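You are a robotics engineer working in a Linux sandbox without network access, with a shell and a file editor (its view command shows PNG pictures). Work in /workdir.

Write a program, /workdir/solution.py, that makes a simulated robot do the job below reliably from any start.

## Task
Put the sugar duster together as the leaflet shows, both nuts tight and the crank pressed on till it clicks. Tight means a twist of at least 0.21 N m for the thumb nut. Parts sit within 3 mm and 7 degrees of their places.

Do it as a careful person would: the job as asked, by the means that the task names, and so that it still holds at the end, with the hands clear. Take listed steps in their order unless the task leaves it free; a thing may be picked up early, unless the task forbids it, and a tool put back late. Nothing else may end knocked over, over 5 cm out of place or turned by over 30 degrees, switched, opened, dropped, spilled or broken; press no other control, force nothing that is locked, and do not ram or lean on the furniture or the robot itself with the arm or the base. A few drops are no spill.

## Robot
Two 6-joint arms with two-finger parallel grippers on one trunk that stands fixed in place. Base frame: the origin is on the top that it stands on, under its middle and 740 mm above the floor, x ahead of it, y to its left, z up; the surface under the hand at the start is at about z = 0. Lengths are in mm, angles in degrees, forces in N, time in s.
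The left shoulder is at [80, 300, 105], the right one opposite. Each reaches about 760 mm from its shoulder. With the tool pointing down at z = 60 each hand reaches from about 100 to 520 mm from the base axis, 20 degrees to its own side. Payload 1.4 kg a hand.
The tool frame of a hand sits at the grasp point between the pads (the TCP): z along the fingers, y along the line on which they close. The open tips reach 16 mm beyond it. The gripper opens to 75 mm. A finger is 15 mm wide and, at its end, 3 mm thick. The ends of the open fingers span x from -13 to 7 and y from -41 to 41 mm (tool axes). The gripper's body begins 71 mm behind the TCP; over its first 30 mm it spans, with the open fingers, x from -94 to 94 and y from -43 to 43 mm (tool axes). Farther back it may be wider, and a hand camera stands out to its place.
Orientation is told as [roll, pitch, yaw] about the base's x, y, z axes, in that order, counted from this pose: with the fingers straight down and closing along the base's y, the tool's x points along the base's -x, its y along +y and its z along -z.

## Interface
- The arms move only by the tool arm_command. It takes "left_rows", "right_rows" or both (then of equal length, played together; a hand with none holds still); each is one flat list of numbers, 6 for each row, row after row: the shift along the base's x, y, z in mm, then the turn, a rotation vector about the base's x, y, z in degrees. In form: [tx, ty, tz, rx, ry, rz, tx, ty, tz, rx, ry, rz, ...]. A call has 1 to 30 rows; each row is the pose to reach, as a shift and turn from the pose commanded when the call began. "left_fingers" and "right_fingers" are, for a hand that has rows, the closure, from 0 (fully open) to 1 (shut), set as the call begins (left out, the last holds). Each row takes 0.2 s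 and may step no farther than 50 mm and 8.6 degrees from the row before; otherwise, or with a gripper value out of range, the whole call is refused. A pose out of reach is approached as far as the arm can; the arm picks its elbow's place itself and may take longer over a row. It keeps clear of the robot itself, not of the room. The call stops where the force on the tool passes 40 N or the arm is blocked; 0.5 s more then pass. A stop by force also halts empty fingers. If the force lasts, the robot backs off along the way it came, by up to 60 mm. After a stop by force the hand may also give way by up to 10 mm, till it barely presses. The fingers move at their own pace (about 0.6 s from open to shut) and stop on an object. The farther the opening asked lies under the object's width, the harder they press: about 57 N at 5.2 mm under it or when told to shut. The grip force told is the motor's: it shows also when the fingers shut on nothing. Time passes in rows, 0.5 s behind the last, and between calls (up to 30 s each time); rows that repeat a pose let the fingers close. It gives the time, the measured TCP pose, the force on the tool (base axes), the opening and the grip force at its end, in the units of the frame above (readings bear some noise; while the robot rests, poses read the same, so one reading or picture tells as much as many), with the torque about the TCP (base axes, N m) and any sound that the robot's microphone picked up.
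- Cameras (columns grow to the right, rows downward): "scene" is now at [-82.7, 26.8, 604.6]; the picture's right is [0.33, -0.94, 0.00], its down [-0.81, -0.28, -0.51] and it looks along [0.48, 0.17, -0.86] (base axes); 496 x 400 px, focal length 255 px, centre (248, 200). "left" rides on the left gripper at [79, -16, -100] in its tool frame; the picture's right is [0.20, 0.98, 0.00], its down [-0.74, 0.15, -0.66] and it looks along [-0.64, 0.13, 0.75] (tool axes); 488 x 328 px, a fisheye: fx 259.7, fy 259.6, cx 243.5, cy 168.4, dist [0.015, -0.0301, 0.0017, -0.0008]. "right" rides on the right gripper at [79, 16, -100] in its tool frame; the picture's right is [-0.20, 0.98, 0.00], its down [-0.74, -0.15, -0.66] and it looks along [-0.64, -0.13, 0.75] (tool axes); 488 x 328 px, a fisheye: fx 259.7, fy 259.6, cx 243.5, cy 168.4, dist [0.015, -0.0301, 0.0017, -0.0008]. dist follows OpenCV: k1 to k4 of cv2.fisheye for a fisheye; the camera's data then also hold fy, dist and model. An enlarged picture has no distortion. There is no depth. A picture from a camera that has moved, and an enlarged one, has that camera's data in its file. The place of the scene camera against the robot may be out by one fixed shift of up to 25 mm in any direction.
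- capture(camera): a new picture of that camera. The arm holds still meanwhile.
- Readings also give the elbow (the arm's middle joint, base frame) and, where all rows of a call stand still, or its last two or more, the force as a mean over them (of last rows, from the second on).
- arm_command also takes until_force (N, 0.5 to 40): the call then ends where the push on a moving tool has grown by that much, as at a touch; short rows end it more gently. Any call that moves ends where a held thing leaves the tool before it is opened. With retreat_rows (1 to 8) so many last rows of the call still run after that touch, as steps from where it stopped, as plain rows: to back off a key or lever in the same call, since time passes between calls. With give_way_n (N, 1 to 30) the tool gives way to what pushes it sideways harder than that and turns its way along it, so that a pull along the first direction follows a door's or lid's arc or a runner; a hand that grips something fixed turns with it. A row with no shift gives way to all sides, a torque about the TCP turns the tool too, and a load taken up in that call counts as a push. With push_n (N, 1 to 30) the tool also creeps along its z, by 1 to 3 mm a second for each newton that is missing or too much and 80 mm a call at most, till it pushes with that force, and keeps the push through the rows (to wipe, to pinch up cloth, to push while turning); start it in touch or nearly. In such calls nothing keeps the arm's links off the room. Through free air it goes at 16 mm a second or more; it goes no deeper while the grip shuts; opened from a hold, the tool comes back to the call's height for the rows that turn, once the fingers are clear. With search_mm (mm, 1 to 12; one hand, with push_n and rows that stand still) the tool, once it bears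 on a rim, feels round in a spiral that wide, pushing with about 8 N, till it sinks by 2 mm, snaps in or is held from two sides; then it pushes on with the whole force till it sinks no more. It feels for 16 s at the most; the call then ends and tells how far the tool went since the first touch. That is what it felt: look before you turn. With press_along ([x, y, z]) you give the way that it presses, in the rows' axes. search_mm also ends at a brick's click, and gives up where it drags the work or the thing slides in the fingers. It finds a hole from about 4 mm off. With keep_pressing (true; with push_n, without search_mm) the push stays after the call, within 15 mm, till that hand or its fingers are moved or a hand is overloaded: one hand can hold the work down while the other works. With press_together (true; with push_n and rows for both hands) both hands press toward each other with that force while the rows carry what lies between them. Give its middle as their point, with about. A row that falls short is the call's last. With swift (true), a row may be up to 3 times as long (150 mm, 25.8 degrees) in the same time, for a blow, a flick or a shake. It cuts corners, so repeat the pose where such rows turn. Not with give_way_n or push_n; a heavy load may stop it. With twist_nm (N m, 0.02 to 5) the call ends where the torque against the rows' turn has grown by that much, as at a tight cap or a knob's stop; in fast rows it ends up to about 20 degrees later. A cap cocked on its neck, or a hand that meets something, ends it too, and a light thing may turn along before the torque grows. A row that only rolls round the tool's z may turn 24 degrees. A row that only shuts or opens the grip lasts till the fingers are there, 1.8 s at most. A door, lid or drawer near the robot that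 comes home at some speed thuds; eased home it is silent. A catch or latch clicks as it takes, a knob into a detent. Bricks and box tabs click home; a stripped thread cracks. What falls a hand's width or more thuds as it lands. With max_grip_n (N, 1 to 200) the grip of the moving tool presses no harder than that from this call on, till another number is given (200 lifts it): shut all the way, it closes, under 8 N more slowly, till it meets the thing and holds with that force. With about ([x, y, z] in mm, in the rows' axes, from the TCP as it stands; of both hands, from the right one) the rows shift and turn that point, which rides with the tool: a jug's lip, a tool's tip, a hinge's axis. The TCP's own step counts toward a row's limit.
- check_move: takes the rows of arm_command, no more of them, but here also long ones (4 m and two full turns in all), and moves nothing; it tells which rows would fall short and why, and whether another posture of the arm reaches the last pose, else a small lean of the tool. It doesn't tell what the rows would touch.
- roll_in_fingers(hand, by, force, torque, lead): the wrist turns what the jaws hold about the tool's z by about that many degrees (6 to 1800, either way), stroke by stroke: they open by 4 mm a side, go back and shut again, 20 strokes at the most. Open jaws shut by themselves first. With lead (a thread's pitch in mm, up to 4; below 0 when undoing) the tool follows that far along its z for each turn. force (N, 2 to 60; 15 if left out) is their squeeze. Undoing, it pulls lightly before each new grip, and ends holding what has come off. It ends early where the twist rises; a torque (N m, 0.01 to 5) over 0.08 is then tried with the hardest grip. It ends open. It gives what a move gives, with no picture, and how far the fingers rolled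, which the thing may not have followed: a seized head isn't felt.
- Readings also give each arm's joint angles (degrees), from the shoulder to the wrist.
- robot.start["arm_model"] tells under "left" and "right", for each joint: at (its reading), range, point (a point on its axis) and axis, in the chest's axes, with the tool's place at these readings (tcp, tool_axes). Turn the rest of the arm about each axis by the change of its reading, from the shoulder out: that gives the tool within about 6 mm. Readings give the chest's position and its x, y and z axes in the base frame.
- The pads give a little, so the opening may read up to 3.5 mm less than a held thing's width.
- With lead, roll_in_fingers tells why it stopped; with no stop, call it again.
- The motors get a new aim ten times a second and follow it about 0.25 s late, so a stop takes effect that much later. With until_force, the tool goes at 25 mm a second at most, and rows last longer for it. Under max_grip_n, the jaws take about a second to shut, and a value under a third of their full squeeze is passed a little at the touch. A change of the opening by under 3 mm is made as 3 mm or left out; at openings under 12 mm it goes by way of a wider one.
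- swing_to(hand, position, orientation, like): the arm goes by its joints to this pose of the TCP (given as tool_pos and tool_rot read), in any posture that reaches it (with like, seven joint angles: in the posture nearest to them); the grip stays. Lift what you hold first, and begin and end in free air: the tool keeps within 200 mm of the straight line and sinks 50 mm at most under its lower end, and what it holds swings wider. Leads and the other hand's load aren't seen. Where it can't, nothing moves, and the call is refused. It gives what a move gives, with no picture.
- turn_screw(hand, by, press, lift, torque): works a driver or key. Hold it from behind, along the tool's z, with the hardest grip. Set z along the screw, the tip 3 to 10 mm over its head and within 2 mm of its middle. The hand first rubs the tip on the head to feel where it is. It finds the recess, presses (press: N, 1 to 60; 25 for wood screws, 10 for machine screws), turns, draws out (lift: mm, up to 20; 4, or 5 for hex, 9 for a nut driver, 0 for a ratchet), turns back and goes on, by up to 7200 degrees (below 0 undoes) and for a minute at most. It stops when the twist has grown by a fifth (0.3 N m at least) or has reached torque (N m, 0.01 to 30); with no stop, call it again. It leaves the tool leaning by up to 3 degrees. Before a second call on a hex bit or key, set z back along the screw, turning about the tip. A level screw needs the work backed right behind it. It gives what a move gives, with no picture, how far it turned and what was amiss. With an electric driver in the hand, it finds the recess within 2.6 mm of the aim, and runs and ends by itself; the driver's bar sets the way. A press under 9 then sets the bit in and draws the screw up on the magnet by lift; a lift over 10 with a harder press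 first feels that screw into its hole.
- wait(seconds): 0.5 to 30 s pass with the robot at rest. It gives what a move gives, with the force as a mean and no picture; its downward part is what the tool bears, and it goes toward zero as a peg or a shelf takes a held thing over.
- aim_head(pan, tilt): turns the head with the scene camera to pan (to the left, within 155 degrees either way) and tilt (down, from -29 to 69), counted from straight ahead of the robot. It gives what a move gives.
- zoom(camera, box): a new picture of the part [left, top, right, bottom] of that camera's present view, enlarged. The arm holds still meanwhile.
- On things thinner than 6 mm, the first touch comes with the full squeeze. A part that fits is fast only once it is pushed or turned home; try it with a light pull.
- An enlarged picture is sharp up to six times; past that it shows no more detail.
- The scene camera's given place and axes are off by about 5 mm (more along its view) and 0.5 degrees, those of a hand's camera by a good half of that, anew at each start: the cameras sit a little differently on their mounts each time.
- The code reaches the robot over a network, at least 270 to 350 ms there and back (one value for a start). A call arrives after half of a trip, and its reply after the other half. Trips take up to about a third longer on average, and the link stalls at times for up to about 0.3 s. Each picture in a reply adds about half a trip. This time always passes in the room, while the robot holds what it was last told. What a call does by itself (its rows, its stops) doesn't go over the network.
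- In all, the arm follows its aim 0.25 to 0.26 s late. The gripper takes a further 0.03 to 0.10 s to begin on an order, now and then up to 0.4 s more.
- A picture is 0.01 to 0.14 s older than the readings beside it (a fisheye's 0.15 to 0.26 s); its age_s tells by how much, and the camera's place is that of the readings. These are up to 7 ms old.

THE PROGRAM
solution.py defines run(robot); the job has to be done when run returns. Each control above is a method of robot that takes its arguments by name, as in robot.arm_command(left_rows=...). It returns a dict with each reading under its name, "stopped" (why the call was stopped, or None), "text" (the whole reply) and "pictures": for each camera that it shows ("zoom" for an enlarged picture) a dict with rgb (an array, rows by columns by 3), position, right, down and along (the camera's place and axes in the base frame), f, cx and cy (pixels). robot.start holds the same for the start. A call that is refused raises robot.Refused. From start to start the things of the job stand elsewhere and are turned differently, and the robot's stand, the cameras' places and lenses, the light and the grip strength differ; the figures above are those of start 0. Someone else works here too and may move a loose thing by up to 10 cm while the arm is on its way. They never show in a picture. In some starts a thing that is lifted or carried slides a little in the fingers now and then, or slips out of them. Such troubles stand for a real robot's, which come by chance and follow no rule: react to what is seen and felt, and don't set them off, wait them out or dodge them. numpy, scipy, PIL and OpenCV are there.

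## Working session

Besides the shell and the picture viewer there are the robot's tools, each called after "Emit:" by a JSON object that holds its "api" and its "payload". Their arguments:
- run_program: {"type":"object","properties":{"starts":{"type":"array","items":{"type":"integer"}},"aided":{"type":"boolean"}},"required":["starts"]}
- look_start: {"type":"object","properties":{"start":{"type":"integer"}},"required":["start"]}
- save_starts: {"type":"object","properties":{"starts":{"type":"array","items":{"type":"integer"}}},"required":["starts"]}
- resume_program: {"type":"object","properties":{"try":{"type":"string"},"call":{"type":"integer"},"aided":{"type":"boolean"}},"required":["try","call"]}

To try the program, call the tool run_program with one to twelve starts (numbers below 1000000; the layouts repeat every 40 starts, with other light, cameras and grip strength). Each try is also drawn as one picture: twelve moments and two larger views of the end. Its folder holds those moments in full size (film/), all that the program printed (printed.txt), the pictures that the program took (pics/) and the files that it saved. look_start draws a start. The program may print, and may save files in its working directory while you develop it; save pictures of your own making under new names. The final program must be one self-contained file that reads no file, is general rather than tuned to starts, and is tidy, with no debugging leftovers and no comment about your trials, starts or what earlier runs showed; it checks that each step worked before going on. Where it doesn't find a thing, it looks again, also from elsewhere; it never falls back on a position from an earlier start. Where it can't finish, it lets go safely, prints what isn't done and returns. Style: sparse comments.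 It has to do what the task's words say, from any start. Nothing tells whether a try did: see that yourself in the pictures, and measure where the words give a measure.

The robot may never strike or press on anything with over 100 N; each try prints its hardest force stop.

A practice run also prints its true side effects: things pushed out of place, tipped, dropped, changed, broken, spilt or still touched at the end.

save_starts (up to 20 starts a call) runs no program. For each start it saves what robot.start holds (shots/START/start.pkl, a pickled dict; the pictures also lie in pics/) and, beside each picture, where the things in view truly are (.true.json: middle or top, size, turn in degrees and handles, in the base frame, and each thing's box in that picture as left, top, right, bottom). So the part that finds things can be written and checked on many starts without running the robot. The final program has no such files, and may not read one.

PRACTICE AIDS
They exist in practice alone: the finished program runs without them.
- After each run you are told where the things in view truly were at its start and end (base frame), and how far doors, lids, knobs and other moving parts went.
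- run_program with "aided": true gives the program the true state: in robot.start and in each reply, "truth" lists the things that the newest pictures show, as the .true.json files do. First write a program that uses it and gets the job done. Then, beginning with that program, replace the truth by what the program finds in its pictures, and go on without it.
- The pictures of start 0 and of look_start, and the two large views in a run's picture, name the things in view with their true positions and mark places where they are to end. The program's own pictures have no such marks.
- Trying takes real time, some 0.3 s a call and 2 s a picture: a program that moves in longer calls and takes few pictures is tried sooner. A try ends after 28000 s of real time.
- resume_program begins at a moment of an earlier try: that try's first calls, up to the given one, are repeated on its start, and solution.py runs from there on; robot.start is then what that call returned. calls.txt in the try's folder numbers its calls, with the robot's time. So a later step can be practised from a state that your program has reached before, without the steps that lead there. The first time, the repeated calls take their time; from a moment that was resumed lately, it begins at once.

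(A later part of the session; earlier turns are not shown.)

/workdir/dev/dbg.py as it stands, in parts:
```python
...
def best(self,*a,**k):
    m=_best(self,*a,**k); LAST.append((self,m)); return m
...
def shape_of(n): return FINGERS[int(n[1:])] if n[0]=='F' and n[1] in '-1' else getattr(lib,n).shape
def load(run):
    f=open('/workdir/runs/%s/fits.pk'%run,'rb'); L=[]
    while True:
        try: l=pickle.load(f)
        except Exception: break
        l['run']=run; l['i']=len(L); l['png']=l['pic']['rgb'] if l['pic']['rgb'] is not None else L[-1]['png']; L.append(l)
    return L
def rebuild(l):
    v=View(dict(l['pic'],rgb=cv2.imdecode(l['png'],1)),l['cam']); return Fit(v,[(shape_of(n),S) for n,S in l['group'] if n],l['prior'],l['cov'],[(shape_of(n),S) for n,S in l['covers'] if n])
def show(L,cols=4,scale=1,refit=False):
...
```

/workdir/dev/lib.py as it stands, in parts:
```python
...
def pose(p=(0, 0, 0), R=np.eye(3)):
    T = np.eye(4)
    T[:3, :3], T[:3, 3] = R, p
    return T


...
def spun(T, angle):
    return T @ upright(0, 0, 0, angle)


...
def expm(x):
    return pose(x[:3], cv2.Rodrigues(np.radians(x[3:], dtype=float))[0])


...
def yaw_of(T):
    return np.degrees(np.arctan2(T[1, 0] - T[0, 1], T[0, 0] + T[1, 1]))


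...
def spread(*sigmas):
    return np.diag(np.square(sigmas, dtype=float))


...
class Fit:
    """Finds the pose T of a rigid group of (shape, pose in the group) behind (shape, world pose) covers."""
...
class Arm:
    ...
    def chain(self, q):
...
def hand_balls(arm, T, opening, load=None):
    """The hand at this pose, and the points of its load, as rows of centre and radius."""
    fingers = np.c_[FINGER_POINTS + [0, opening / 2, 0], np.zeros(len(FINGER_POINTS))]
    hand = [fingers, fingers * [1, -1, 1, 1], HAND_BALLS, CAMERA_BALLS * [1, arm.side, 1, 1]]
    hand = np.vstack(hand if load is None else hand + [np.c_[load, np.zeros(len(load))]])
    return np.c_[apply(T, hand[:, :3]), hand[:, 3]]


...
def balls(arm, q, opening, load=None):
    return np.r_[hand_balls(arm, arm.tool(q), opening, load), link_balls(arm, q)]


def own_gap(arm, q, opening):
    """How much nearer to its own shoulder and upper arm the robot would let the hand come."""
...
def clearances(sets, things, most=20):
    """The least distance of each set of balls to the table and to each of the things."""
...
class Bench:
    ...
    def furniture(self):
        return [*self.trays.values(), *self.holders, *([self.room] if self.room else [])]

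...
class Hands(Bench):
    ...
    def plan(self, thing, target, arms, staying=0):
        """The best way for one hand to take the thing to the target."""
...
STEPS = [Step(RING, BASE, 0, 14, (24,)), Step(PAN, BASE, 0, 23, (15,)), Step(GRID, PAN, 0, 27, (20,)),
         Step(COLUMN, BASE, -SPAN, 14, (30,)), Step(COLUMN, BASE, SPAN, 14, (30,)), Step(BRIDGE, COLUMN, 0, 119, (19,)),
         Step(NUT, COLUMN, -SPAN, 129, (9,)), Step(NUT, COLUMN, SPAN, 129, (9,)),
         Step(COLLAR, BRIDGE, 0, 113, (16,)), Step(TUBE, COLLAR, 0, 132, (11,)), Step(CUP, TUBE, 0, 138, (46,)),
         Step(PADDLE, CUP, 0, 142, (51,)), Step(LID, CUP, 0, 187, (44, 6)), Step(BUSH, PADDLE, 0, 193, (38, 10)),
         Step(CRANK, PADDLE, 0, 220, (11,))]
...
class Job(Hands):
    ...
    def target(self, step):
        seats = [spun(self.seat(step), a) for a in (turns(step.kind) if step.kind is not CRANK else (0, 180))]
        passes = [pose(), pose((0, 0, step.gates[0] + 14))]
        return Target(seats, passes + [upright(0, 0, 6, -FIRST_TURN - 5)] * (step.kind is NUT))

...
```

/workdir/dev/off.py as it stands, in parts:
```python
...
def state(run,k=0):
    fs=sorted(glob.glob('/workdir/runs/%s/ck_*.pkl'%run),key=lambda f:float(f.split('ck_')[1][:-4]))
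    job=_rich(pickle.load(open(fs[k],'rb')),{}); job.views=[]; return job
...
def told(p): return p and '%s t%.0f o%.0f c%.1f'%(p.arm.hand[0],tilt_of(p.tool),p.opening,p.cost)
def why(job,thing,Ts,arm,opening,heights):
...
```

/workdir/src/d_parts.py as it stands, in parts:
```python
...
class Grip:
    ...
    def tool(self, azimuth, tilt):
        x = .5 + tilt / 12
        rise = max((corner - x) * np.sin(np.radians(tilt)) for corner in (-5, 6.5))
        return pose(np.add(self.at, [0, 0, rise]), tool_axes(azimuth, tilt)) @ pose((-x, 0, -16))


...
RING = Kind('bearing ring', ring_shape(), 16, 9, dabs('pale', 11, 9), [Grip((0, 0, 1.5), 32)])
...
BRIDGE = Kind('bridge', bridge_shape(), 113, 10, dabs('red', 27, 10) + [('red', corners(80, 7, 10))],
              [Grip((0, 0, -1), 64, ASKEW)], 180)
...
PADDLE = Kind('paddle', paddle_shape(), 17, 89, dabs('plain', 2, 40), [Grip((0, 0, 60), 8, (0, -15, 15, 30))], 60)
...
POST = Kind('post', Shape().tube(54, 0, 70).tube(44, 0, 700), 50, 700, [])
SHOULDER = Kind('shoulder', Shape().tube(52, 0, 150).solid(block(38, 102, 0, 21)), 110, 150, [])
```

View /workdir/m1.png

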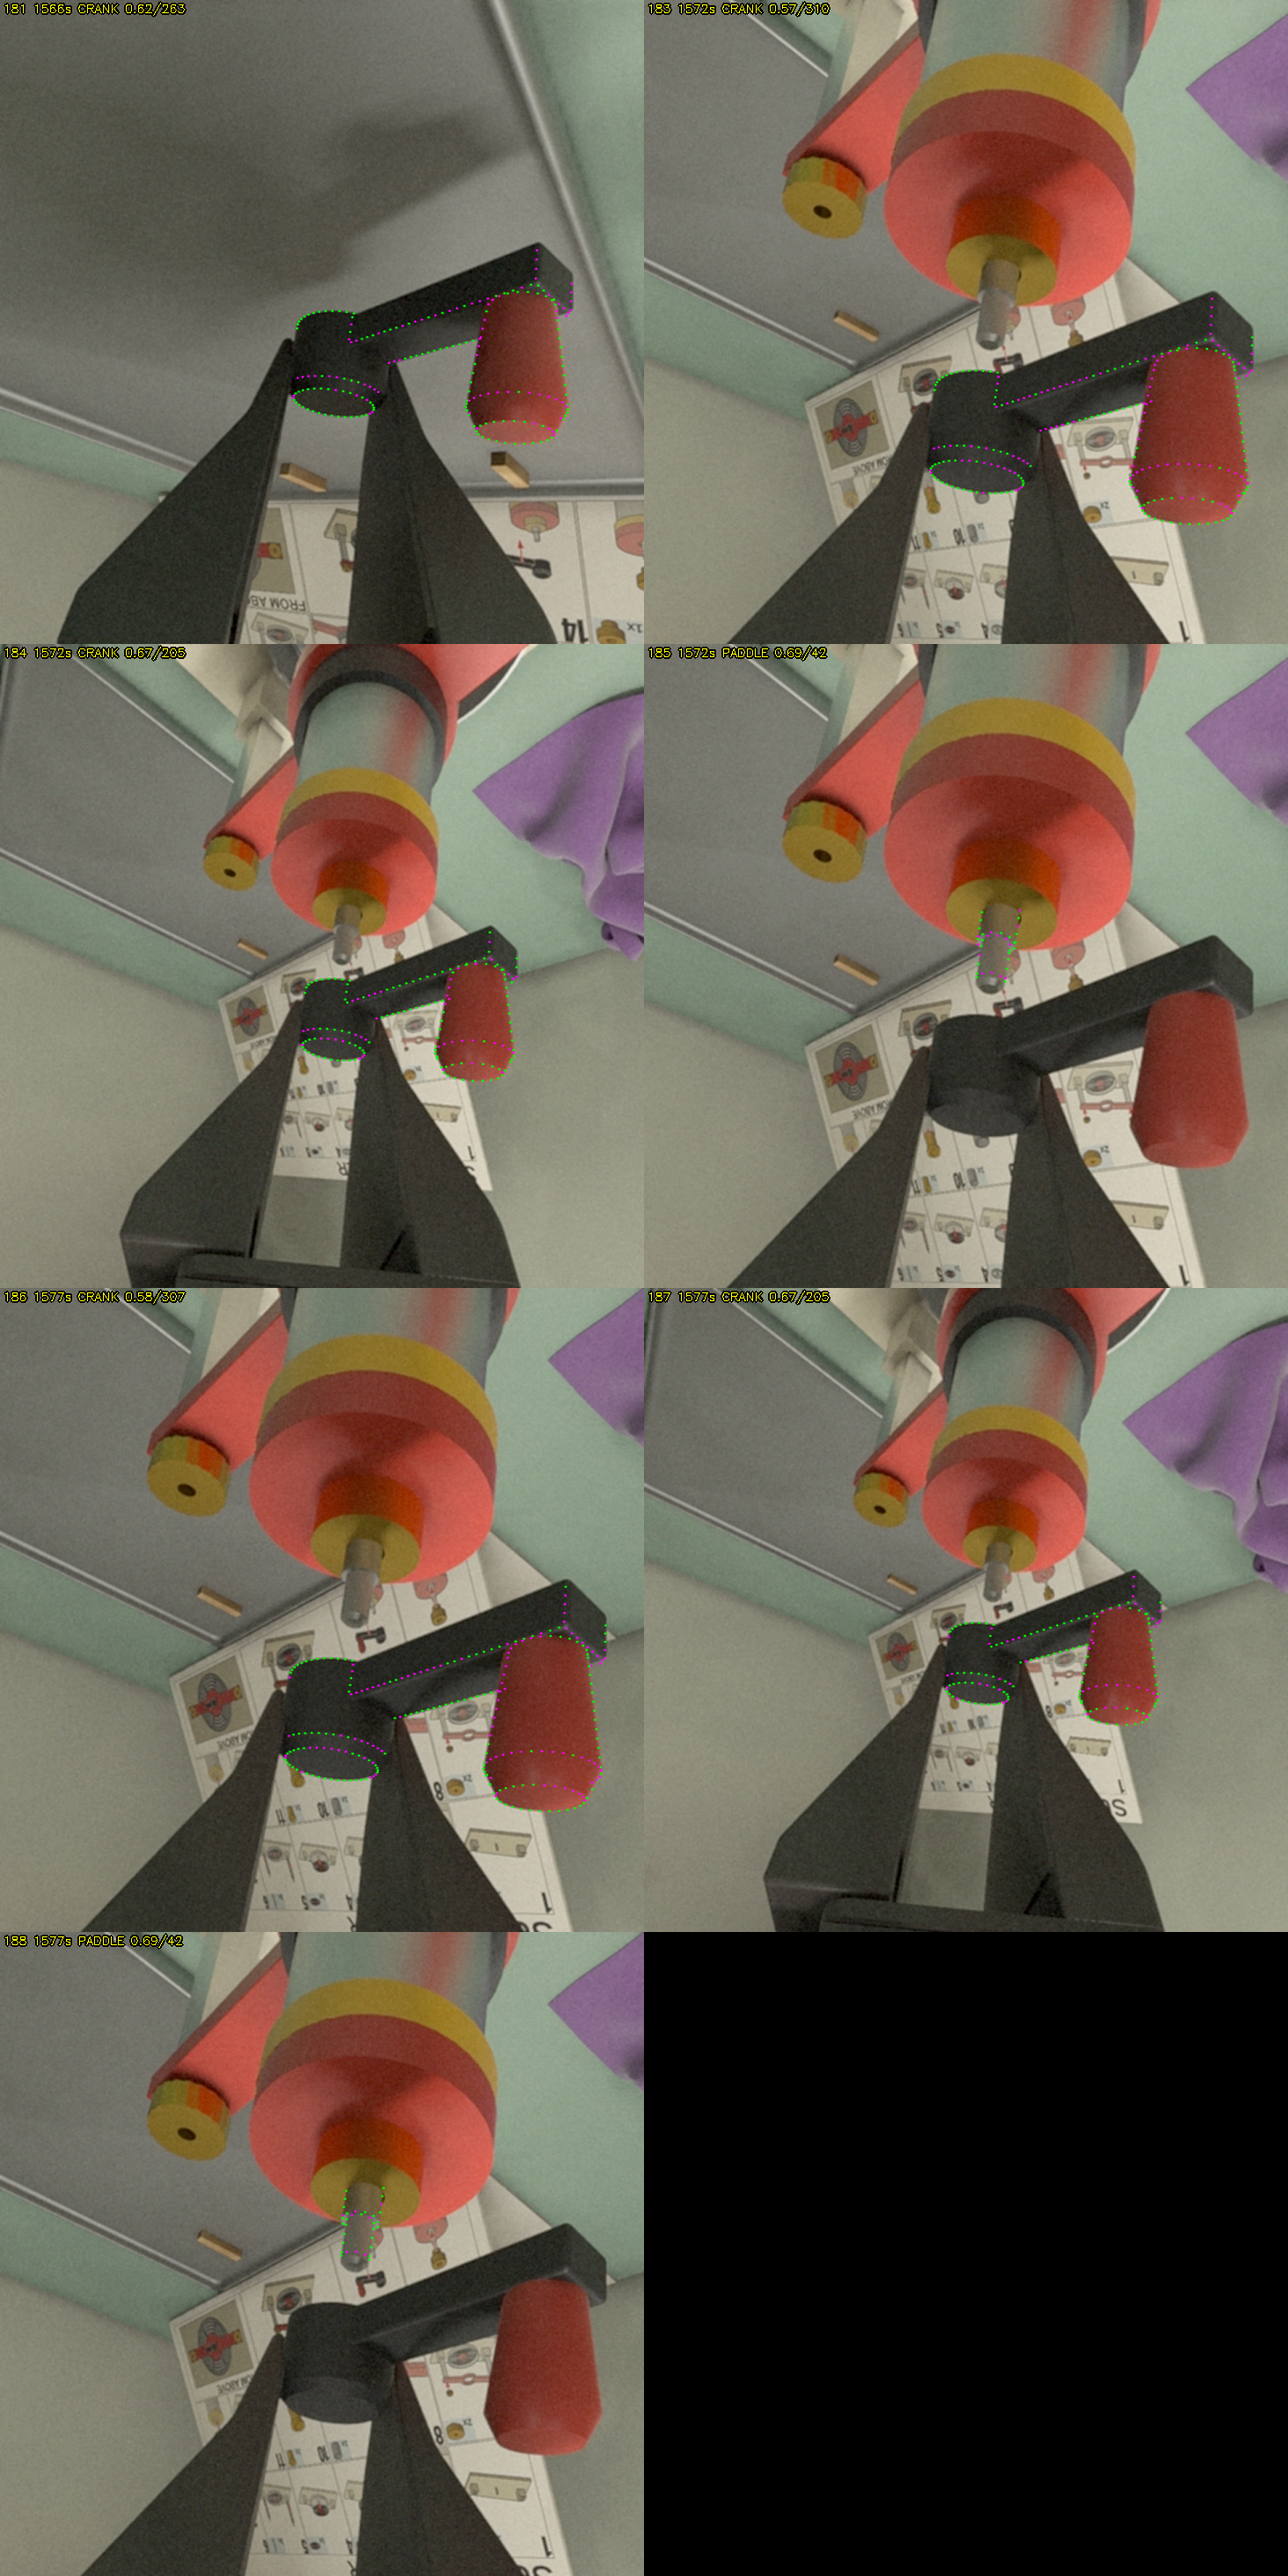

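```bash
cd /workdir && grep "TRUTH\|vs truth\|PLACED\|^DONE\|shift" runs/032_start8/log.txt | cut -c1-200 | tail -52; cd dev; cat > t35.py <<'E'
from dbg import *
import sys
for run in ('032_start8','032_start2','032_start1','032_start4'):
    L=[l for l in load(run) if l['tag']=='crank' and l['group'][0][0]=='PADDLE']
    print(run)
    for l in L[:4]:
        f=rebuild(l); cov={n:S for n,S in l['covers']}
        out=['paddle %s %.2f/%d'%(l['T'][:3,3],l['share'],l['count'])]
        for n in ('BUSH','LID'):
            g=Fit(f.view,[(shape_of(n),pose())],cov[n],spread(2,2,.5,.3,.3,.01),[(shape_of(k),S) for k,S in l['covers'] if k and k!=n]+[(PADDLE.shape,l['T'])]); m=g.best()
            out.append('%s %s %.2f/%d'%(n,m.T[:3,3],m.share,m.count))
        print(*out)
E
python3 t35.py
```

```text
   TRUTH square column [495. 290.  66.] -90.0 {'tilt': 0}
   TRUTH thumb nut [338. 343.  11.] 9.0 {'tilt': 0}
shift [ 2.96 17.73  0.  ] [ 0.    0.   -2.77]
vs truth base [1. 7. 0.]; catch pan [1. 6. 0.]; wire grid [2. 7. 0.]; bridge [2. 7. 0.]; column [1. 6. 0.]; column [1. 7. 0.]; spout collar [0. 8. 0.]; hopper tube [5. 6. 0.]; sieve cup [2. 6. 0.]; pa
   TRUTH bearing ring [343.  93.  19.] 104.0 {'tilt': 0}
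  PLACED [ -0.28   0.32   0.6    0.27  -0.38 -45.  ]
DONE bearing ring
   TRUTH catch pan [344.  93.  35.] -152.0 {'tilt': 0}
  PLACED [   0.07   -0.16    0.19   -0.13   -0.4  -120.  ]
DONE catch pan
   TRUTH wire grid [344.  94.  40.] -137.0 {'tilt': 0}
  PLACED [   1.17   -0.39   -0.02   -0.43    0.97 -120.  ]
DONE wire grid
   TRUTH square column [340.  -5.  76.] 177.0 {'tilt': 0}
  PLACED [  1.     0.1    0.64   0.06   0.24 179.78]
DONE column
   TRUTH square column [348. 191.  76.] -93.0 {'tilt': 0}
  PLACED [  0.49  -0.12  -0.34  -0.27   0.07 -90.53]
DONE column
   TRUTH hopper bridge [344.  94. 124.] -92.0 {'tilt': 0}
  PLACED [   1.52   -1.02   -0.55   -0.39   -0.27 -179.8 ]
DONE bridge
   TRUTH thumb nut [340.  -5. 142.] 35.0 {'tilt': 0}
  PLACED [   0.37   -0.98    0.1     0.33   -0.06 -120.  ]
   TRUTH thumb nut [340.  -5. 138.] 102.0 {'tilt': 0}
  PLACED [  -0.13   -0.07    0.25   -0.11    0.49 -120.  ]
DONE thumb nut
   TRUTH thumb nut [348. 191. 142.] -79.0 {'tilt': 0}
  PLACED [   1.26   -0.46   -0.79    0.35   -0.46 -105.  ]
   TRUTH thumb nut [348. 192. 138.] -16.0 {'tilt': 0}
  PLACED [   1.98   -0.83   -0.07    0.6     1.06 -105.  ]
DONE thumb nut
   TRUTH spout collar [344.  94. 128.] 86.0 {'tilt': 0}
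  PLACED [   1.12    0.58    0.56    0.08   -0.16 -120.  ]
DONE spout collar
   TRUTH hopper tube [345.  94. 158.] -46.0 {'tilt': 0}
  PLACED [   1.42   -0.85    0.94   -0.16   -0.14 -120.  ]
DONE hopper tube
   TRUTH sieve cup [344.  96. 165.] -46.0 {'tilt': 0}
  PLACED [   3.34    0.14    0.68   -0.03    0.02 -120.  ]
DONE sieve cup
   TRUTH stirring paddle [343.  95. 186.] -32.0 {'tilt': 0}
  PLACED [   2.53    0.66    0.09    0.05   -0.06 -120.  ]
DONE paddle
   TRUTH hopper lid [342.  95. 195.] -61.0 {'tilt': 0}
  PLACED [   3.16    2.09    0.97   -0.11   -0.12 -120.  ]
DONE lid
   TRUTH shaft bush [345.  97. 203.] 29.0 {'tilt': 0}
  PLACED [   4.84   -0.89    0.18   -0.34   -0.05 -120.  ]
DONE bush
   TRUTH hopper lid [346.  96. 195.] -62.0 {'tilt': 0}
   TRUTH shaft bush [346.  94. 203.] 49.0 {'tilt': 0}
032_start8
paddle [344.35 103.2  141.35] 0.69/42 BUSH [345.41 102.97 192.81] 0.84/96 LID [344.68 103.34 187.18] 0.95/165
paddle [344.31 103.15 141.36] 0.69/42 BUSH [345.2  103.05 192.82] 0.89/96 LID [344.35 103.54 187.3 ] 0.96/163
paddle [343.6  102.58 141.37] 0.44/43 BUSH [344.75 100.96 192.92] 0.91/95 LID [344.33 101.46 187.29] 0.93/153
paddle [343.17 102.28 141.35] 0.53/43 BUSH [344.58  99.97 192.89] 0.85/96 LID [343.94 100.5  187.02] 0.92/146
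032_start2
paddle [317.85 179.04 142.59] 0.51/47 BUSH [317.65 180.32 194.15] 0.89/112 LID [317.79 180.07 188.21] 0.96/188
paddle [316.9  178.66 142.53] 0.43/44 BUSH [316.58 179.43 194.12] 0.87/108 LID [316.77 179.04 188.13] 0.94/174
paddle [318.06 179.89 142.37] 0.09/47 BUSH [320.79 180.61 193.99] 0.93/109 LID [321.54 180.39 187.88] 0.93/161
paddle [316.82 179.16 142.39] 0.22/45 BUSH [316.47 180.39 194.  ] 0.80/107 LID [316.9  180.04 187.86] 0.79/181
032_start1
paddle [353.96  92.36 141.72] 0.71/45 BUSH [354.79  90.8  193.26] 0.88/102 LID [354.77  91.51 187.21] 0.94/127
paddle [352.66  91.2  141.81] 0.68/44 BUSH [353.46  89.09 193.44] 0.89/95 LID [353.35  89.91 187.48] 0.95/126
paddle [354.1   92.42 141.72] 0.52/44 BUSH [355.03  90.98 193.28] 0.92/99 LID [354.89  91.53 187.21] 0.95/124
paddle [353.84  92.23 141.71] 0.65/43 BUSH [354.99  90.66 193.37] 0.91/99 LID [354.95  91.38 187.36] 0.93/125
032_start4
paddle [374.51   5.33 141.62] 0.27/41 BUSH [375.31   6.27 193.11] 0.88/94 LID [375.47   6.22 187.15] 0.96/140
paddle [374.75   5.08 141.64] 0.07/41 BUSH [376.27   7.19 193.39] 0.89/96 LID [375.85   6.83 187.87] 0.90/143
```

```bash
cd /workdir/dev && cat > t35.py <<'E'
from dbg import *
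L=[]
for run in ('032_start2','032_start1','032_start4','032_start8'):
    M=[l for l in load(run) if l['tag']=='crank' and l['group'][0][0]=='BASE' and l['pic']['cy']>220]
    print(run,[(len(l['group']),'%.2f/%d'%(l['share'],l['count'])) for l in M])
    L+=[M[1],M[4]] if run[-1]=='2' else M[-2:-1] if len(M)>1 else M
show(L[:4],cols=2,scale=1.5)
E
python3 t35.py
```

```text
032_start2 [(15, '0.53/660'), (9, '0.66/647'), (9, '0.67/633'), (9, '0.68/604'), (16, '0.34/467'), (15, '0.54/683')]
032_start1 [(15, '0.56/632'), (9, '0.63/597'), (16, '0.62/468')]
032_start4 [(15, '0.61/702'), (9, '0.66/499'), (9, '0.67/503'), (9, '0.67/514'), (16, '0.62/663')]
032_start8 [(15, '0.61/972')]
```

View /workdir/m1.png

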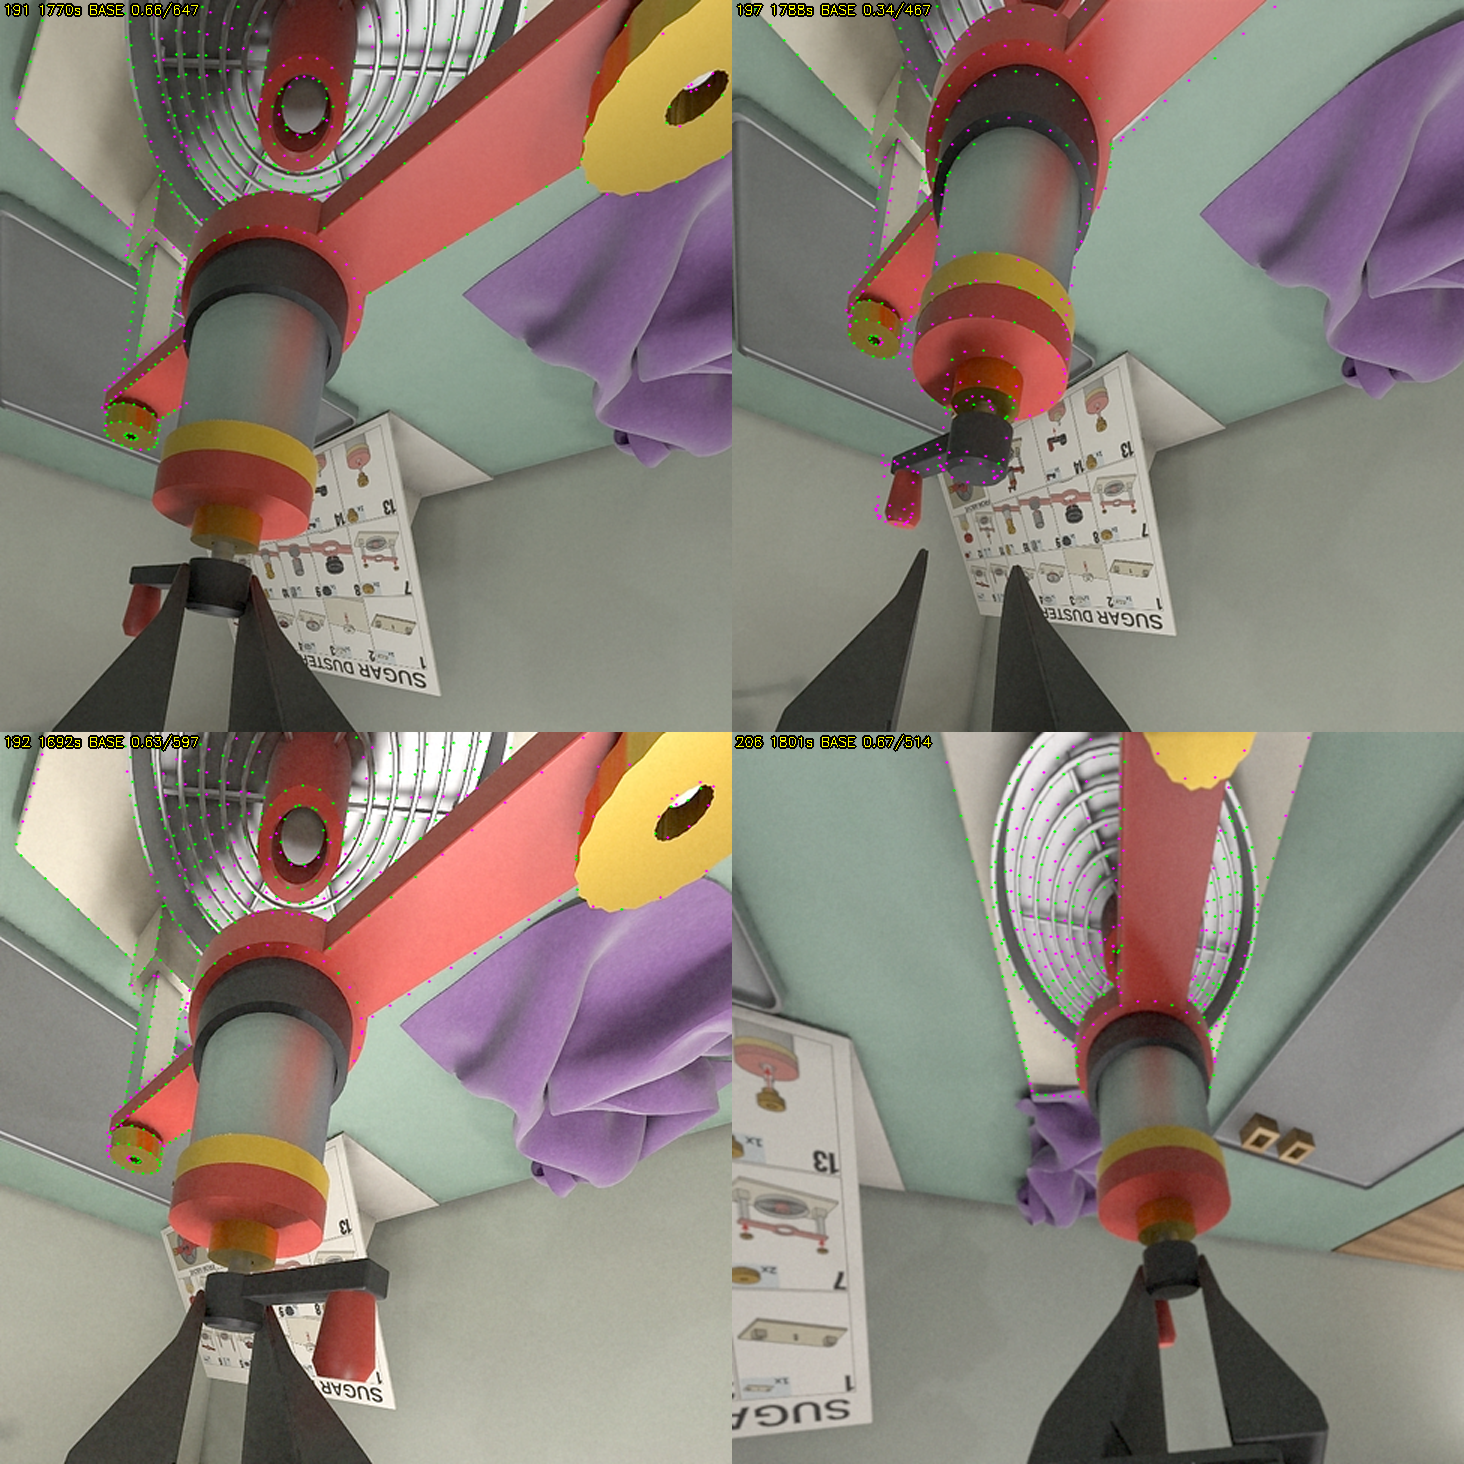

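```bash
cd /workdir && grep -v "nudge" runs/032_start0/log.txt | awk '/DONE column/{n++} n==2' | cut -c1-170 | grep -v "^  File\|^    " | head -40; echo ======; grep -v "nudge" runs/032_start4/log.txt | awk '/DONE bearing/{exit} 1' | grep -v "^found" | cut -c1-260 | head -70
```

```text
DONE column
CHECKPOINT column 419.1
  spot bridge 0.80/305 [ 4.9  -7.04  0.15 -0.04  0.04  0.93]
  spot lid 0.00/0 [0. 0. 0. 0. 0. 0.]
  spot bush 0.00/0 [0. 0. 0. 0. 0. 0.]
  spot crank 0.60/134 [-0.48  5.82 -0.3   0.   -0.03 -0.36]
  spot paddle 0.78/37 [ 3.23  1.5   0.54 -0.01  0.01  0.44]
  tray 0.93/74 [-0.33  2.53  0.18  0.   -0.    0.58]
TROUBLE the bridge cannot be taken as planned 433.3
follow base 0.76/1266 [ 0.52  0.37 -0.47 -0.07 -0.   -1.07]
TROUBLE no hand can take the bridge to its place 445.8
follow base 0.77/1260 [ 0.4   0.19 -0.61 -0.06 -0.   -0.96]
TROUBLE no hand can take the bridge to its place 454.5
follow base 0.75/1260 [ 0.37  0.31 -0.56 -0.07  0.   -0.97]
TROUBLE no hand can take the bridge to its place 462.5
follow base 0.76/1266 [ 0.46  0.29 -0.53 -0.06  0.   -1.01]
Traceback (most recent call last):
<run_path>.Trouble: no hand can take the bridge to its place

======
   TRUTH square column [495. 190.  66.] -90.0 {'tilt': 0}
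   TRUTH thumb nut [411. 230.  11.] -41.0 {'tilt': 0}
shift [-14.03  13.01   0.  ] [ 0.    0.   -5.86]
  tray 0.95/214 [ 2.39  3.42  0.05 -0.   -0.   -0.48]
  tray 0.80/216 [ 3.96 10.71  0.16  0.   -0.   -8.57]
vs truth base [-15.  -2.   0.]; bearing ring [-15.  -0.   0.]; catch pan [-14.  -2.   0.]; wire grid [-8.  3.  0.]; bridge [-18.   1.   0.]; column [-20.  -2.   0.]; column [-11.   0.   0.]; spout collar [-16.   3.   0.]; hopper tube [-19.   2.   0.]; sieve cu
CHECKPOINT survey 142.9
   TEXT right hand out of reach, approached as far as the arm can: row 17 (row 17: the arm would meet the robot's body; short by 10.0 mm and 1.0 degrees)
TROUBLE the right arm stopped: out of reach 150.3
anchor [ 0.28  0.38 -0.95  0.09 -0.34 -0.87] 165.2
follow base 0.89/259 [ 1.14 -1.75 -0.3   0.01 -0.    0.99]
  spot bearing ring 0.90/181 [-1.22 -0.39 -0.99 -0.    0.03  0.  ]
bearing ring right cost 19.8 tilt 15 50 180.7
   TEXT right hand out of reach, approached as far as the arm can: row 1 (row 1: the arm would meet the robot's body; short by 11.0 mm and 0.0 degrees)
TROUBLE the right arm stopped: out of reach 183.9
anchor [-0.36  0.19 -0.27 -0.9  -0.81  0.23] 198.8
follow base 0.89/259 [ 1.15 -1.74 -0.3   0.01 -0.    1.01]
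  spot bearing ring 0.95/170 [ 3.03  1.01 -0.44  0.01  0.01 -0.  ]
bearing ring left cost 20.0 tilt 15 50 214.2
  spot bearing ring 0.98/430 [ 0.72 -0.14  0.04 -0.05  0.01  0.  ]
  at grip [-0.66  1.1  -1.25  1.77  0.89  0.13]
  opening 30.4 32
  load 0.93/322 [ 0.4  -0.2  -0.11  0.13 -0.08 -0.  ]
  assembly 0.86/262 [-1.29 -0.23  0.99  0.04  0.05  0.23]
  load 0.94/345 [-0.04 -0.01  0.07 -0.1  -0.03  0.  ]
  load 0.94/342 [ 0.04  0.   -0.04 -0.02  0.    0.  ]
  over gate [ 0.2  -0.42 -0.47  0.24  0.29 -0.41]
  sink to 20.5 at 15.16 [  0.39  -0.22 -15.16   0.05  -0.17  -0.09] [-2.2  0.9  1.2]
  sink to 2.5 at 0.10 [-0.23  0.33 -0.1   0.29 -0.06 -0.09] [ 0.  -0.3  4.1]
   TRUTH bearing ring [373. -40.  19.] -2.0 {'tilt': 0}
  assembly 0.82/383 [-0.43  0.3   2.47  0.17  0.15  0.04]
  bearing ring 0.91/345 [ 0.16  0.15 -0.08 -0.01 -0.07 -0.  ]
  PLACED [ -0.22   0.01  -0.08   0.08  -0.05 135.  ]
```

```bash
cd /workdir && for s in 1 2 4 8 0; do echo == $s; grep "TROUBLE\|cost\|relay" runs/032_start$s/log.txt | cut -c1-100 | tr '\n' ';' | sed 's/ cost / c/g; s/ tilt / t/g'; echo; done; grep -v nudge runs/032_start2/log.txt | grep -B12 -A22 "has slipped" | cut -c1-170 | head -60
```

```text
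== 1
bearing ring left c15.7 t15 50 166.2;catch pan left c1.4 t15 38 219.3;wire grid left c1.0 t15 50 269.5;column left c2.4 t22 34 315.1;column left c1.7 t22 34 363.3;bridge right c10.3 t39 75 420.1;thumb nut left c9.7 t22 46 483.1;thumb nut left c9.1 t15 46 831.7;spout collar right c28.4 t31 74 1180.9;hopper tube left c1.1 t22 66 1254.2;sieve cup left c8.8 t39 72 1300.5;paddle left c7.0 t39 26 1358.5;lid left c9.2 t35 72 1408.8;bush right c10.1 t43 42 1477.5;crank left c6.8 t43 40 1557.2;
== 2
bearing ring left c39.0 t31 50 170.9;catch pan left c1.2 t15 38 226.9;wire grid left c1.0 t15 50 273.5;column left c2.0 t22 34 326.2;column left c2.4 t27 34 379.4;bridge right c8.0 t39 75 438.1;thumb nut left c9.0 t15 46 526.6;TROUBLE the left arm stopped: stopped in row 4 (left hand): the held thing left the tool; the comman;thumb nut left c11.7 t15 46 576.8;thumb nut left c8.6 t15 46 897.1;spout collar left c5.4 t15 74 1381.2;hopper tube left c1.2 t22 66 1433.8;sieve cup left c7.7 t31 72 1484.6;paddle left c3.8 t39 26 1538.2;lid left c10.6 t35 72 1592.5;bush left c8.8 t35 42 1660.2;crank left c9.2 t48 40 1725.4;TROUBLE the base is not where it was seen 1788.5;crank left c13.3 t43 40 1809.2;TROUBLE the crank does not click on 1858.7;
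== 4
TROUBLE the right arm stopped: out of reach 150.3;bearing ring right c19.8 t15 50 180.7;TROUBLE the right arm stopped: out of reach 183.9;bearing ring left c20.0 t15 50 214.2;catch pan left c1.2 t15 38 264.5;wire grid left c1.0 t15 50 313.3;column left c4.2 t35 34 362.8;column left c2.2 t22 34 413.6;TROUBLE the base is not where it was seen 434.3;column right c1.0 t15 34 480.1;bridge right c9.0 t43 75 527.3;thumb nut left c10.7 t31 46 584.7;thumb nut left c9.4 t22 46 1028.5;spout collar right c6.7 t22 74 1362.1;hopper tube right c9.9 t31 66 1417.1;sieve cup left c8.9 t35 72 1485.7;paddle right c4.3 t39 26 1559.6;lid right c17.4 t35 72 1614.6;bush right c10.0 t35 42 1679.8;crank right c4.6 t35 40 1746.2;
== 8
bearing ring left c40.2 t24 50 168.5;catch pan left c1.2 t15 38 215.1;wire grid left c1.0 t15 50 266.3;column left c2.1 t22 34 320.4;column left c1.5 t22 34 373.8;bridge left c9.6 t48 75 426.6;thumb nut left c12.1 t22 46 477.4;thumb nut left c8.4 t15 46 855.1;spout collar left c5.4 t15 74 1191.6;hopper tube left c2.0 t27 66 1244.4;sieve cup left c9.5 t43 72 1297.2;paddle left c3.5 t35 26 1355.7;lid left c10.3 t31 72 1404.5;bush left c10.0 t43 42 1464.2;crank left c5.5 t31 40 1550.5;TROUBLE the crank does not go in 1716.1;
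== 0
bearing ring left c29.0 t16 50 179.0;catch pan left c1.3 t15 38 222.6;wire grid left c1.0 t15 50 273.4;column left c2.3 t22 34 322.2;column left c2.0 t22 34 373.5;TROUBLE the bridge cannot be taken as planned 433.3;TROUBLE no hand can take the bridge to its place 445.8;TROUBLE no hand can take the bridge to its place 454.5;TROUBLE no hand can take the bridge to its place 462.5;    self.relay(thing, target);  File "solution.py", line 1401, in relay;
```

```bash
cd /workdir/dev && cat > t36.py <<'E'
exec(open('off.py').read())
job=state('032_start0',-1)
for t in job.loose+job.furniture(): print(t.kind.name,t.T[:3,3],'%.0f'%yaw_of(t.T))
b=[t for t in job.loose if t.kind is BRIDGE][0]
step=STEPS[5]; tg=job.target(step)
print(told(job.plan(b,tg,job.arms)))
b.T=b.T@expm(np.array([4.9,-7.04,.15,0,0,.93])); print(b.T[:3,3])
for a in job.arms: why(job,b,[spun(b.T,k) for k in (0,180)],a,75,(0,20,37)); why(job,b,tg.seats,a,73,(0,33))
E
python3 t36.py; cat > t35.py <<'E'
from dbg import *
L=[l for l in load('032_start0') if l['tag']=='bridge']
show(L[:6],cols=1,scale=2)
E
python3 t35.py; grep -i "bridge\|paddle\|crank\|tray" -A0 ../runs/032_start0/log.txt | head; python3 - <<'E'
import json
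d=json.load(open('/workdir/shots/0/pics/000_scene.true.json'))
for t in d if isinstance(d,list) else d['things']: print(t['name'],t.get('centre'),t.get('yaw'))
E
```

```text
spout collar [292.77 -33.48   4.  ] -0
sieve cup [ 269.39 -204.35    4.  ] 0
lid [ 345.52 -195.25    4.  ] 0
thumb nut [343.38 363.6    4.  ] 0
thumb nut [398.5  411.61   4.  ] -0
bridge [ 486.58 -107.     12.  ] 90
hopper tube [ 82.48 -68.01   0.  ] 0
bush [ 420.49 -213.58    4.  ] 0
crank [409.52 -81.67   4.  ] -89
paddle [370.58 -32.58   4.  ] -4
hopper tray [ 365.44 -108.85    0.  ] -0
pan tray [363.75 493.35   0.  ] 1
holder [496.33 445.88   4.  ] 87
holder [496.61 391.52   4.  ] -0
room [ 368.58 -106.75    0.  ] -0
r t39 o75 c6.9
[ 493.63 -102.11   12.15]
bridge left 31:-13.7 room; 35:-7.7 room; 39:-3.3 room; 43:-0.9 hopper tray; 48:-0.9 hopper tray
bridge left -31:14.0 column; -24:17.6 column; -16:20.0 table; -8:20.0 table; 0:20.0 table; 8:20.0 table; 15:20.0 table; 22:20.0 table; 27:20.0 table; 31:20.0 table; 35:20.0 table; 39:20.0 table; 43:20.0 table; 48:20.0 table
bridge right -31:-0.9 hopper tray; -24:0.7 hopper tray; -16:1.3 hopper tray; -8:0.7 hopper tray; 15:-22.6 room; 22:-17.3 room; 27:-13.4 room; 31:-10.3 room; 35:-5.2 room; 39:-0.1 hopper tray; 43:-0.4 hopper tray; 48:-0.7 hopper tray
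bridge right 39:20.0 table; 43:20.0 table; 48:20.0 table
found bridge [ 471.23 -115.79   11.99] 0.87/213
--
found crank [394.18 -90.46   2.52] 0.77/86
found paddle [355.24 -41.37   2.5 ] 0.72/120
--
  tray 0.74/156 [-3.13 -2.11 -0.02 -0.    0.    0.01]
  tray 0.68/208 [ 2.18 -3.56 -0.    0.    0.   -0.39]
vs truth base [1. 1. 0.]; catch pan [2. 3. 0.]; wire grid [4. 3. 0.]; bridge [-1.  3.  0.]; column [1. 1. 0.]; spout collar [-0.  7.  0.]; hopper tube [-3.  4.  0.]; sieve cup [0. 2. 0.]; paddle [1. 3. 0.]; lid [-0.  3.  0.]; bush [-1.  5.  0.]; thumb nut [4. 2. 0.]; thumb nut [3. 3. 0.]; crank [-0.  6.  0.]
--
  tray 0.81/131 [-5.62 -4.87 -0.29 -0.    0.    1.37]
duster base [325.0, 182.0, 22.0] -82.0
catch pan [281.0, 547.0, 16.0] -149.0
wire grid [448.0, 550.0, 17.0] -90.0
hopper bridge [488.0, -110.0, 17.0] -90.0
square column [495.0, 445.0, 66.0] -90.0
spout collar [293.0, -40.0, 19.0] -40.0
hopper tube [85.0, -72.0, 26.0] -3.0
sieve cup [269.0, -206.0, 32.0] 77.0
stirring paddle [370.0, -36.0, 49.0] 116.0
hopper lid [346.0, -198.0, 12.0] -6.0
shaft bush [421.0, -219.0, 14.0] 152.0
thumb nut [339.0, 362.0, 11.0] -135.0
thumb nut [396.0, 409.0, 11.0] 28.0
crank handle [410.0, -109.0, 19.0] -90.0
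hopper tray [370.0, -110.0, 7.0] -90.0
pan tray [370.0, 490.0, 12.0] -90.0
```

View /workdir/m1.png

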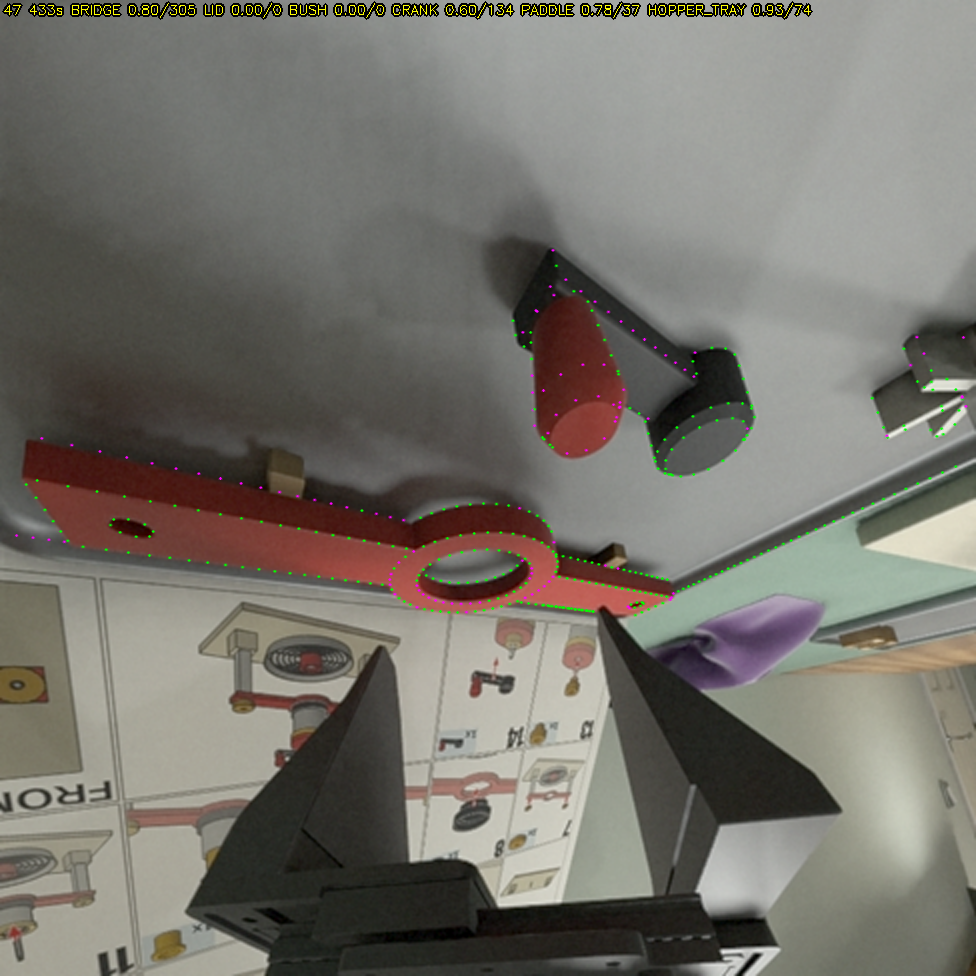

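```bash
cd /workdir && grep -v nudge runs/032_start2/log.txt | grep -B8 -A16 "TROUBLE the left arm" | cut -c1-250 | head -40; grep -l "left the tool" runs/*/log.txt; grep "load " runs/032_start*/log.txt | awk '{print}' | python3 -c "
import sys,re
for l in sys.stdin:
    v=[float(x) for x in re.findall(r'-?\d+\.\d*',l.split('[')[1])]
    if max(map(abs,v[:3]))>2.5 or max(map(abs,v[3:]))>3: print(l.strip())
"; cd dev; cat > t36.py <<'E'
exec(open('off.py').read())
S=pickle.load(open('/workdir/runs/032_start2/sends.pkl','rb')); job=state('032_start2',3)
for s in S:
    if 528<s['t']<548: print(s['t'],len(s['aims']),job.arms[0].tool(s['q'])[:3,3],s['opening'])
E
python3 t36.py
```

```text
  spot thumb nut 0.95/131 [ 1.05  2.07  0.01 -0.    0.01 -0.  ]
  tray 1.00/63 [-0.01  1.09  0.01 -0.   -0.    0.56]
thumb nut left cost 9.0 tilt 15 46 526.6
  spot thumb nut 0.90/340 [-0.1   0.17  0.44 -0.02  0.04 -0.  ]
  at grip [ 0.09  0.57 -1.61 -0.54  0.69  1.05]
  opening 26.2 28
  load 0.98/210 [-0.   -0.02  0.24 -0.21 -0.05  0.  ]
   TEXT stopped in row 4 (left hand): the held thing left the tool; the commanded pose is now the measured one
TROUBLE the left arm stopped: stopped in row 4 (left hand): the held thing left the tool; the commanded pose is now the measured one 545.1
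anchor [ 0.09  0.1   0.24 -0.44  0.03 -0.17] 560.1
   TRUTH thumb nut [335. 386.  11.] -106.0 {'tilt': 0}
follow base 0.82/1032 [-0.29 -0.73 -0.38  0.    0.04  0.33]
found thumb nut [335.64 385.71   2.47] 0.97/33
  spot thumb nut 0.96/130 [ 0.6  -2.78  0.25  0.01 -0.   -0.  ]
  tray 1.00/128 [-0.01 -2.83  0.09 -0.   -0.   -0.3 ]
thumb nut left cost 11.7 tilt 15 46 576.8
  spot thumb nut 0.83/345 [ 0.44 -0.42  0.84  0.2   0.01 -0.  ]
  at grip [-0.02  0.13 -0.87 -0.53  0.21  0.  ]
  opening 26.0 28
  load 0.95/214 [-0.16  0.25 -0.03  0.01  0.14  0.  ]
  assembly 0.79/1522 [-0.24 -2.03 -0.08  0.1  -0.26 -0.  ]
  load 0.92/224 [ 0.13  0.06 -0.03 -0.01 -0.14 -0.  ]
  column 0.61/56 [-0.15 -0.32  0.03  0.04 -0.02 -0.  ]
  load 0.94/221 [ 0.09  0.   -0.12  0.03  0.   -0.  ]
  column 0.65/60 [ 0.11  0.39  0.04 -0.08  0.02 -0.02]
runs/021_start3/log.txt
runs/032_start2/log.txt
runs/032_start1/log.txt:  load 0.93/217 [-0.3   0.04 -3.04  0.27 -0.73 -0.  ]
runs/032_start1/log.txt:  load 0.79/453 [ 4.92  1.32 -0.18 -0.15 -0.57  0.  ]
runs/032_start2/log.txt:  load 0.77/438 [ 3.37  1.39 -0.49  0.17 -0.48  0.  ]
runs/032_start2/log.txt:  load 0.71/139 [ 1.65  2.53  0.98  0.17 -0.28  2.59]
runs/032_start2/log.txt:  load 0.37/135 [-2.11  4.47 -0.22 -1.2  -0.29  4.6 ]
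runs/032_start2/log.txt:  load 0.85/111 [ 2.53  2.76 -0.43  0.59  1.32 13.91]
runs/032_start8/log.txt:  load 0.75/499 [ 1.22  1.01 -6.54 -0.06  0.31 -0.  ]
529.8 6 [327.54 386.92  47.55] 46.2
532.0 3 [326.99 385.77  44.04] 46.2
533.5 3 [326.49 386.29  44.19] 46.2
535.3 5 [326.22 386.08  30.48] 46.2
536.8 3 [326.45 385.21  25.59] 46.2
538.4 3 [326.11 385.55  25.66] 46.2
539.9 2 [326.3  385.52  25.78] 26.2
542.3 8 [325.35 385.05  58.54] 26.2
545.1 30 [334.47 387.9  111.  ] 0.0
546.4 2 [334.25 387.55 110.63] 10.0
```

```bash
cd /workdir && grep -v nudge runs/021_start3/log.txt | grep -B5 -A3 "left the tool" | cut -c1-200 | head -20; cd dev; cat > t36.py <<'E'
exec(open('off.py').read())
S=pickle.load(open('/workdir/runs/032_start4/sends.pkl','rb')); job=state('032_start4',0)
print([ (t.kind.name,t.T[:3,3]) for t in job.trunk+job.loose if t.kind in (POST,RING,SHOULDER)])
for s in S:
    if 145<s['t']<151 or 181<s['t']<185:
        a=job.arms[s['hand']=='right']; print(s['t'],len(s['aims']),s['opening'],a.errors[:9])
        for q in list(s['aims'][[max(-len(s['aims']),-k) for k in (8,6,5,4,1)]])+[s['q']]:
            T=a.chain(q)[0]; B=np.r_[hand_balls(a,T,s['opening'])]; d=np.hypot(B[:,0],B[:,1])-B[:,3]; i=d.argmin()
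            print('  ',q,T[:3,3],'nominal axis gap %.1f'%d[i],B[i],'true gap %.1f'%clearances([balls(a,q,s['opening'])],job.trunk[:1])[0][1],own_gap(a,q,s['opening']))
E
python3 t36.py
```

```text
  File "solution.py", line 1461, in _s
    try: _send(self,aims,*a,**k)
         ~~~~~^^^^^^^^^^^^^^^^^^
  File "solution.py", line 640, in send
    raise Trouble(f"the {self.hand} arm stopped: {self.reply['stopped']}")
<run_path>.Trouble: the left arm stopped: stopped in row 9 (left hand): the held thing left the tool; the commanded pose is now the measured one

[('post', array([ 2.17, -0.72, -2.69])), ('shoulder', array([ 57.17, 301.82,  -1.88])), ('shoulder', array([  67.16, -303.27,   -3.5 ])), ('bearing ring', array([123.45, 153.83,   0.  ]))]
150.3 20 50.0 [-0.91 -0.06 -0.54  6.22 -1.34  2.21  7.16 -3.27 -3.5 ]
   [ 70.47  34.96  67.01  59.19  87.61 -15.81] [218.84 132.77  87.85] nominal axis gap 168.3 [190.43  17.89 162.42  23.  ] true gap 20.0 99
   [ 77.16  36.95  67.56  55.67  88.58 -12.19] [169.9  159.02  71.9 ] nominal axis gap 130.3 [147.51  41.66 144.64  23.  ] true gap 20.0 99
   [ 80.51  37.94  67.83  53.9   89.07 -10.38] [143.85 169.87  63.86] nominal axis gap 111.8 [124.59  51.36 135.64  23.  ] true gap 20.0 99
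   [83.85 38.94 68.11 52.14 89.55 -8.56] [116.88 179.09  55.78] nominal axis gap 94.1 [100.83  59.53 126.57  23.  ] true gap 7.8 99
   [83.85 38.94 68.11 52.14 89.55 -8.56] [116.88 179.09  55.78] nominal axis gap 94.1 [100.83  59.53 126.57  23.  ] true gap 7.8 99
   [82.89 37.71 67.31 53.51 88.91 -9.61] [123.69 177.01  68.7 ] nominal axis gap 99.2 [108.35  56.52 138.09  23.  ] true gap 12.9 99
183.9 5 50.0 [-0.91 -0.06 -0.54  6.22 -1.34  2.21  7.16 -3.27 -3.5 ]
   [84.09 39.54 68.63 52.26 97.26 20.58] [115.18 178.22  48.36] nominal axis gap 69.2 [ 45.19  80.42 119.8   23.  ] true gap 6.6 99
   [84.09 39.54 68.63 52.26 97.26 20.58] [115.18 178.22  48.36] nominal axis gap 69.2 [ 45.19  80.42 119.8   23.  ] true gap 6.6 99
   [84.09 39.54 68.63 52.26 97.26 20.58] [115.18 178.22  48.36] nominal axis gap 69.2 [ 45.19  80.42 119.8   23.  ] true gap 6.6 99
   [84.09 39.68 69.21 51.51 97.23 20.63] [115.1  178.63  44.87] nominal axis gap 69.5 [ 45.1   80.82 116.26  23.  ] true gap 6.5 99
   [84.09 39.97 70.33 50.02 97.17 20.73] [114.94 179.46  37.87] nominal axis gap 70.1 [ 44.91  81.6  109.19  23.  ] true gap 6.5 99
   [83.87 38.04 67.7  53.37 96.71 20.  ] [115.88 178.76  64.44] nominal axis gap 68.7 [ 47.    78.76 133.87  23.  ] true gap 8.0 99
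```

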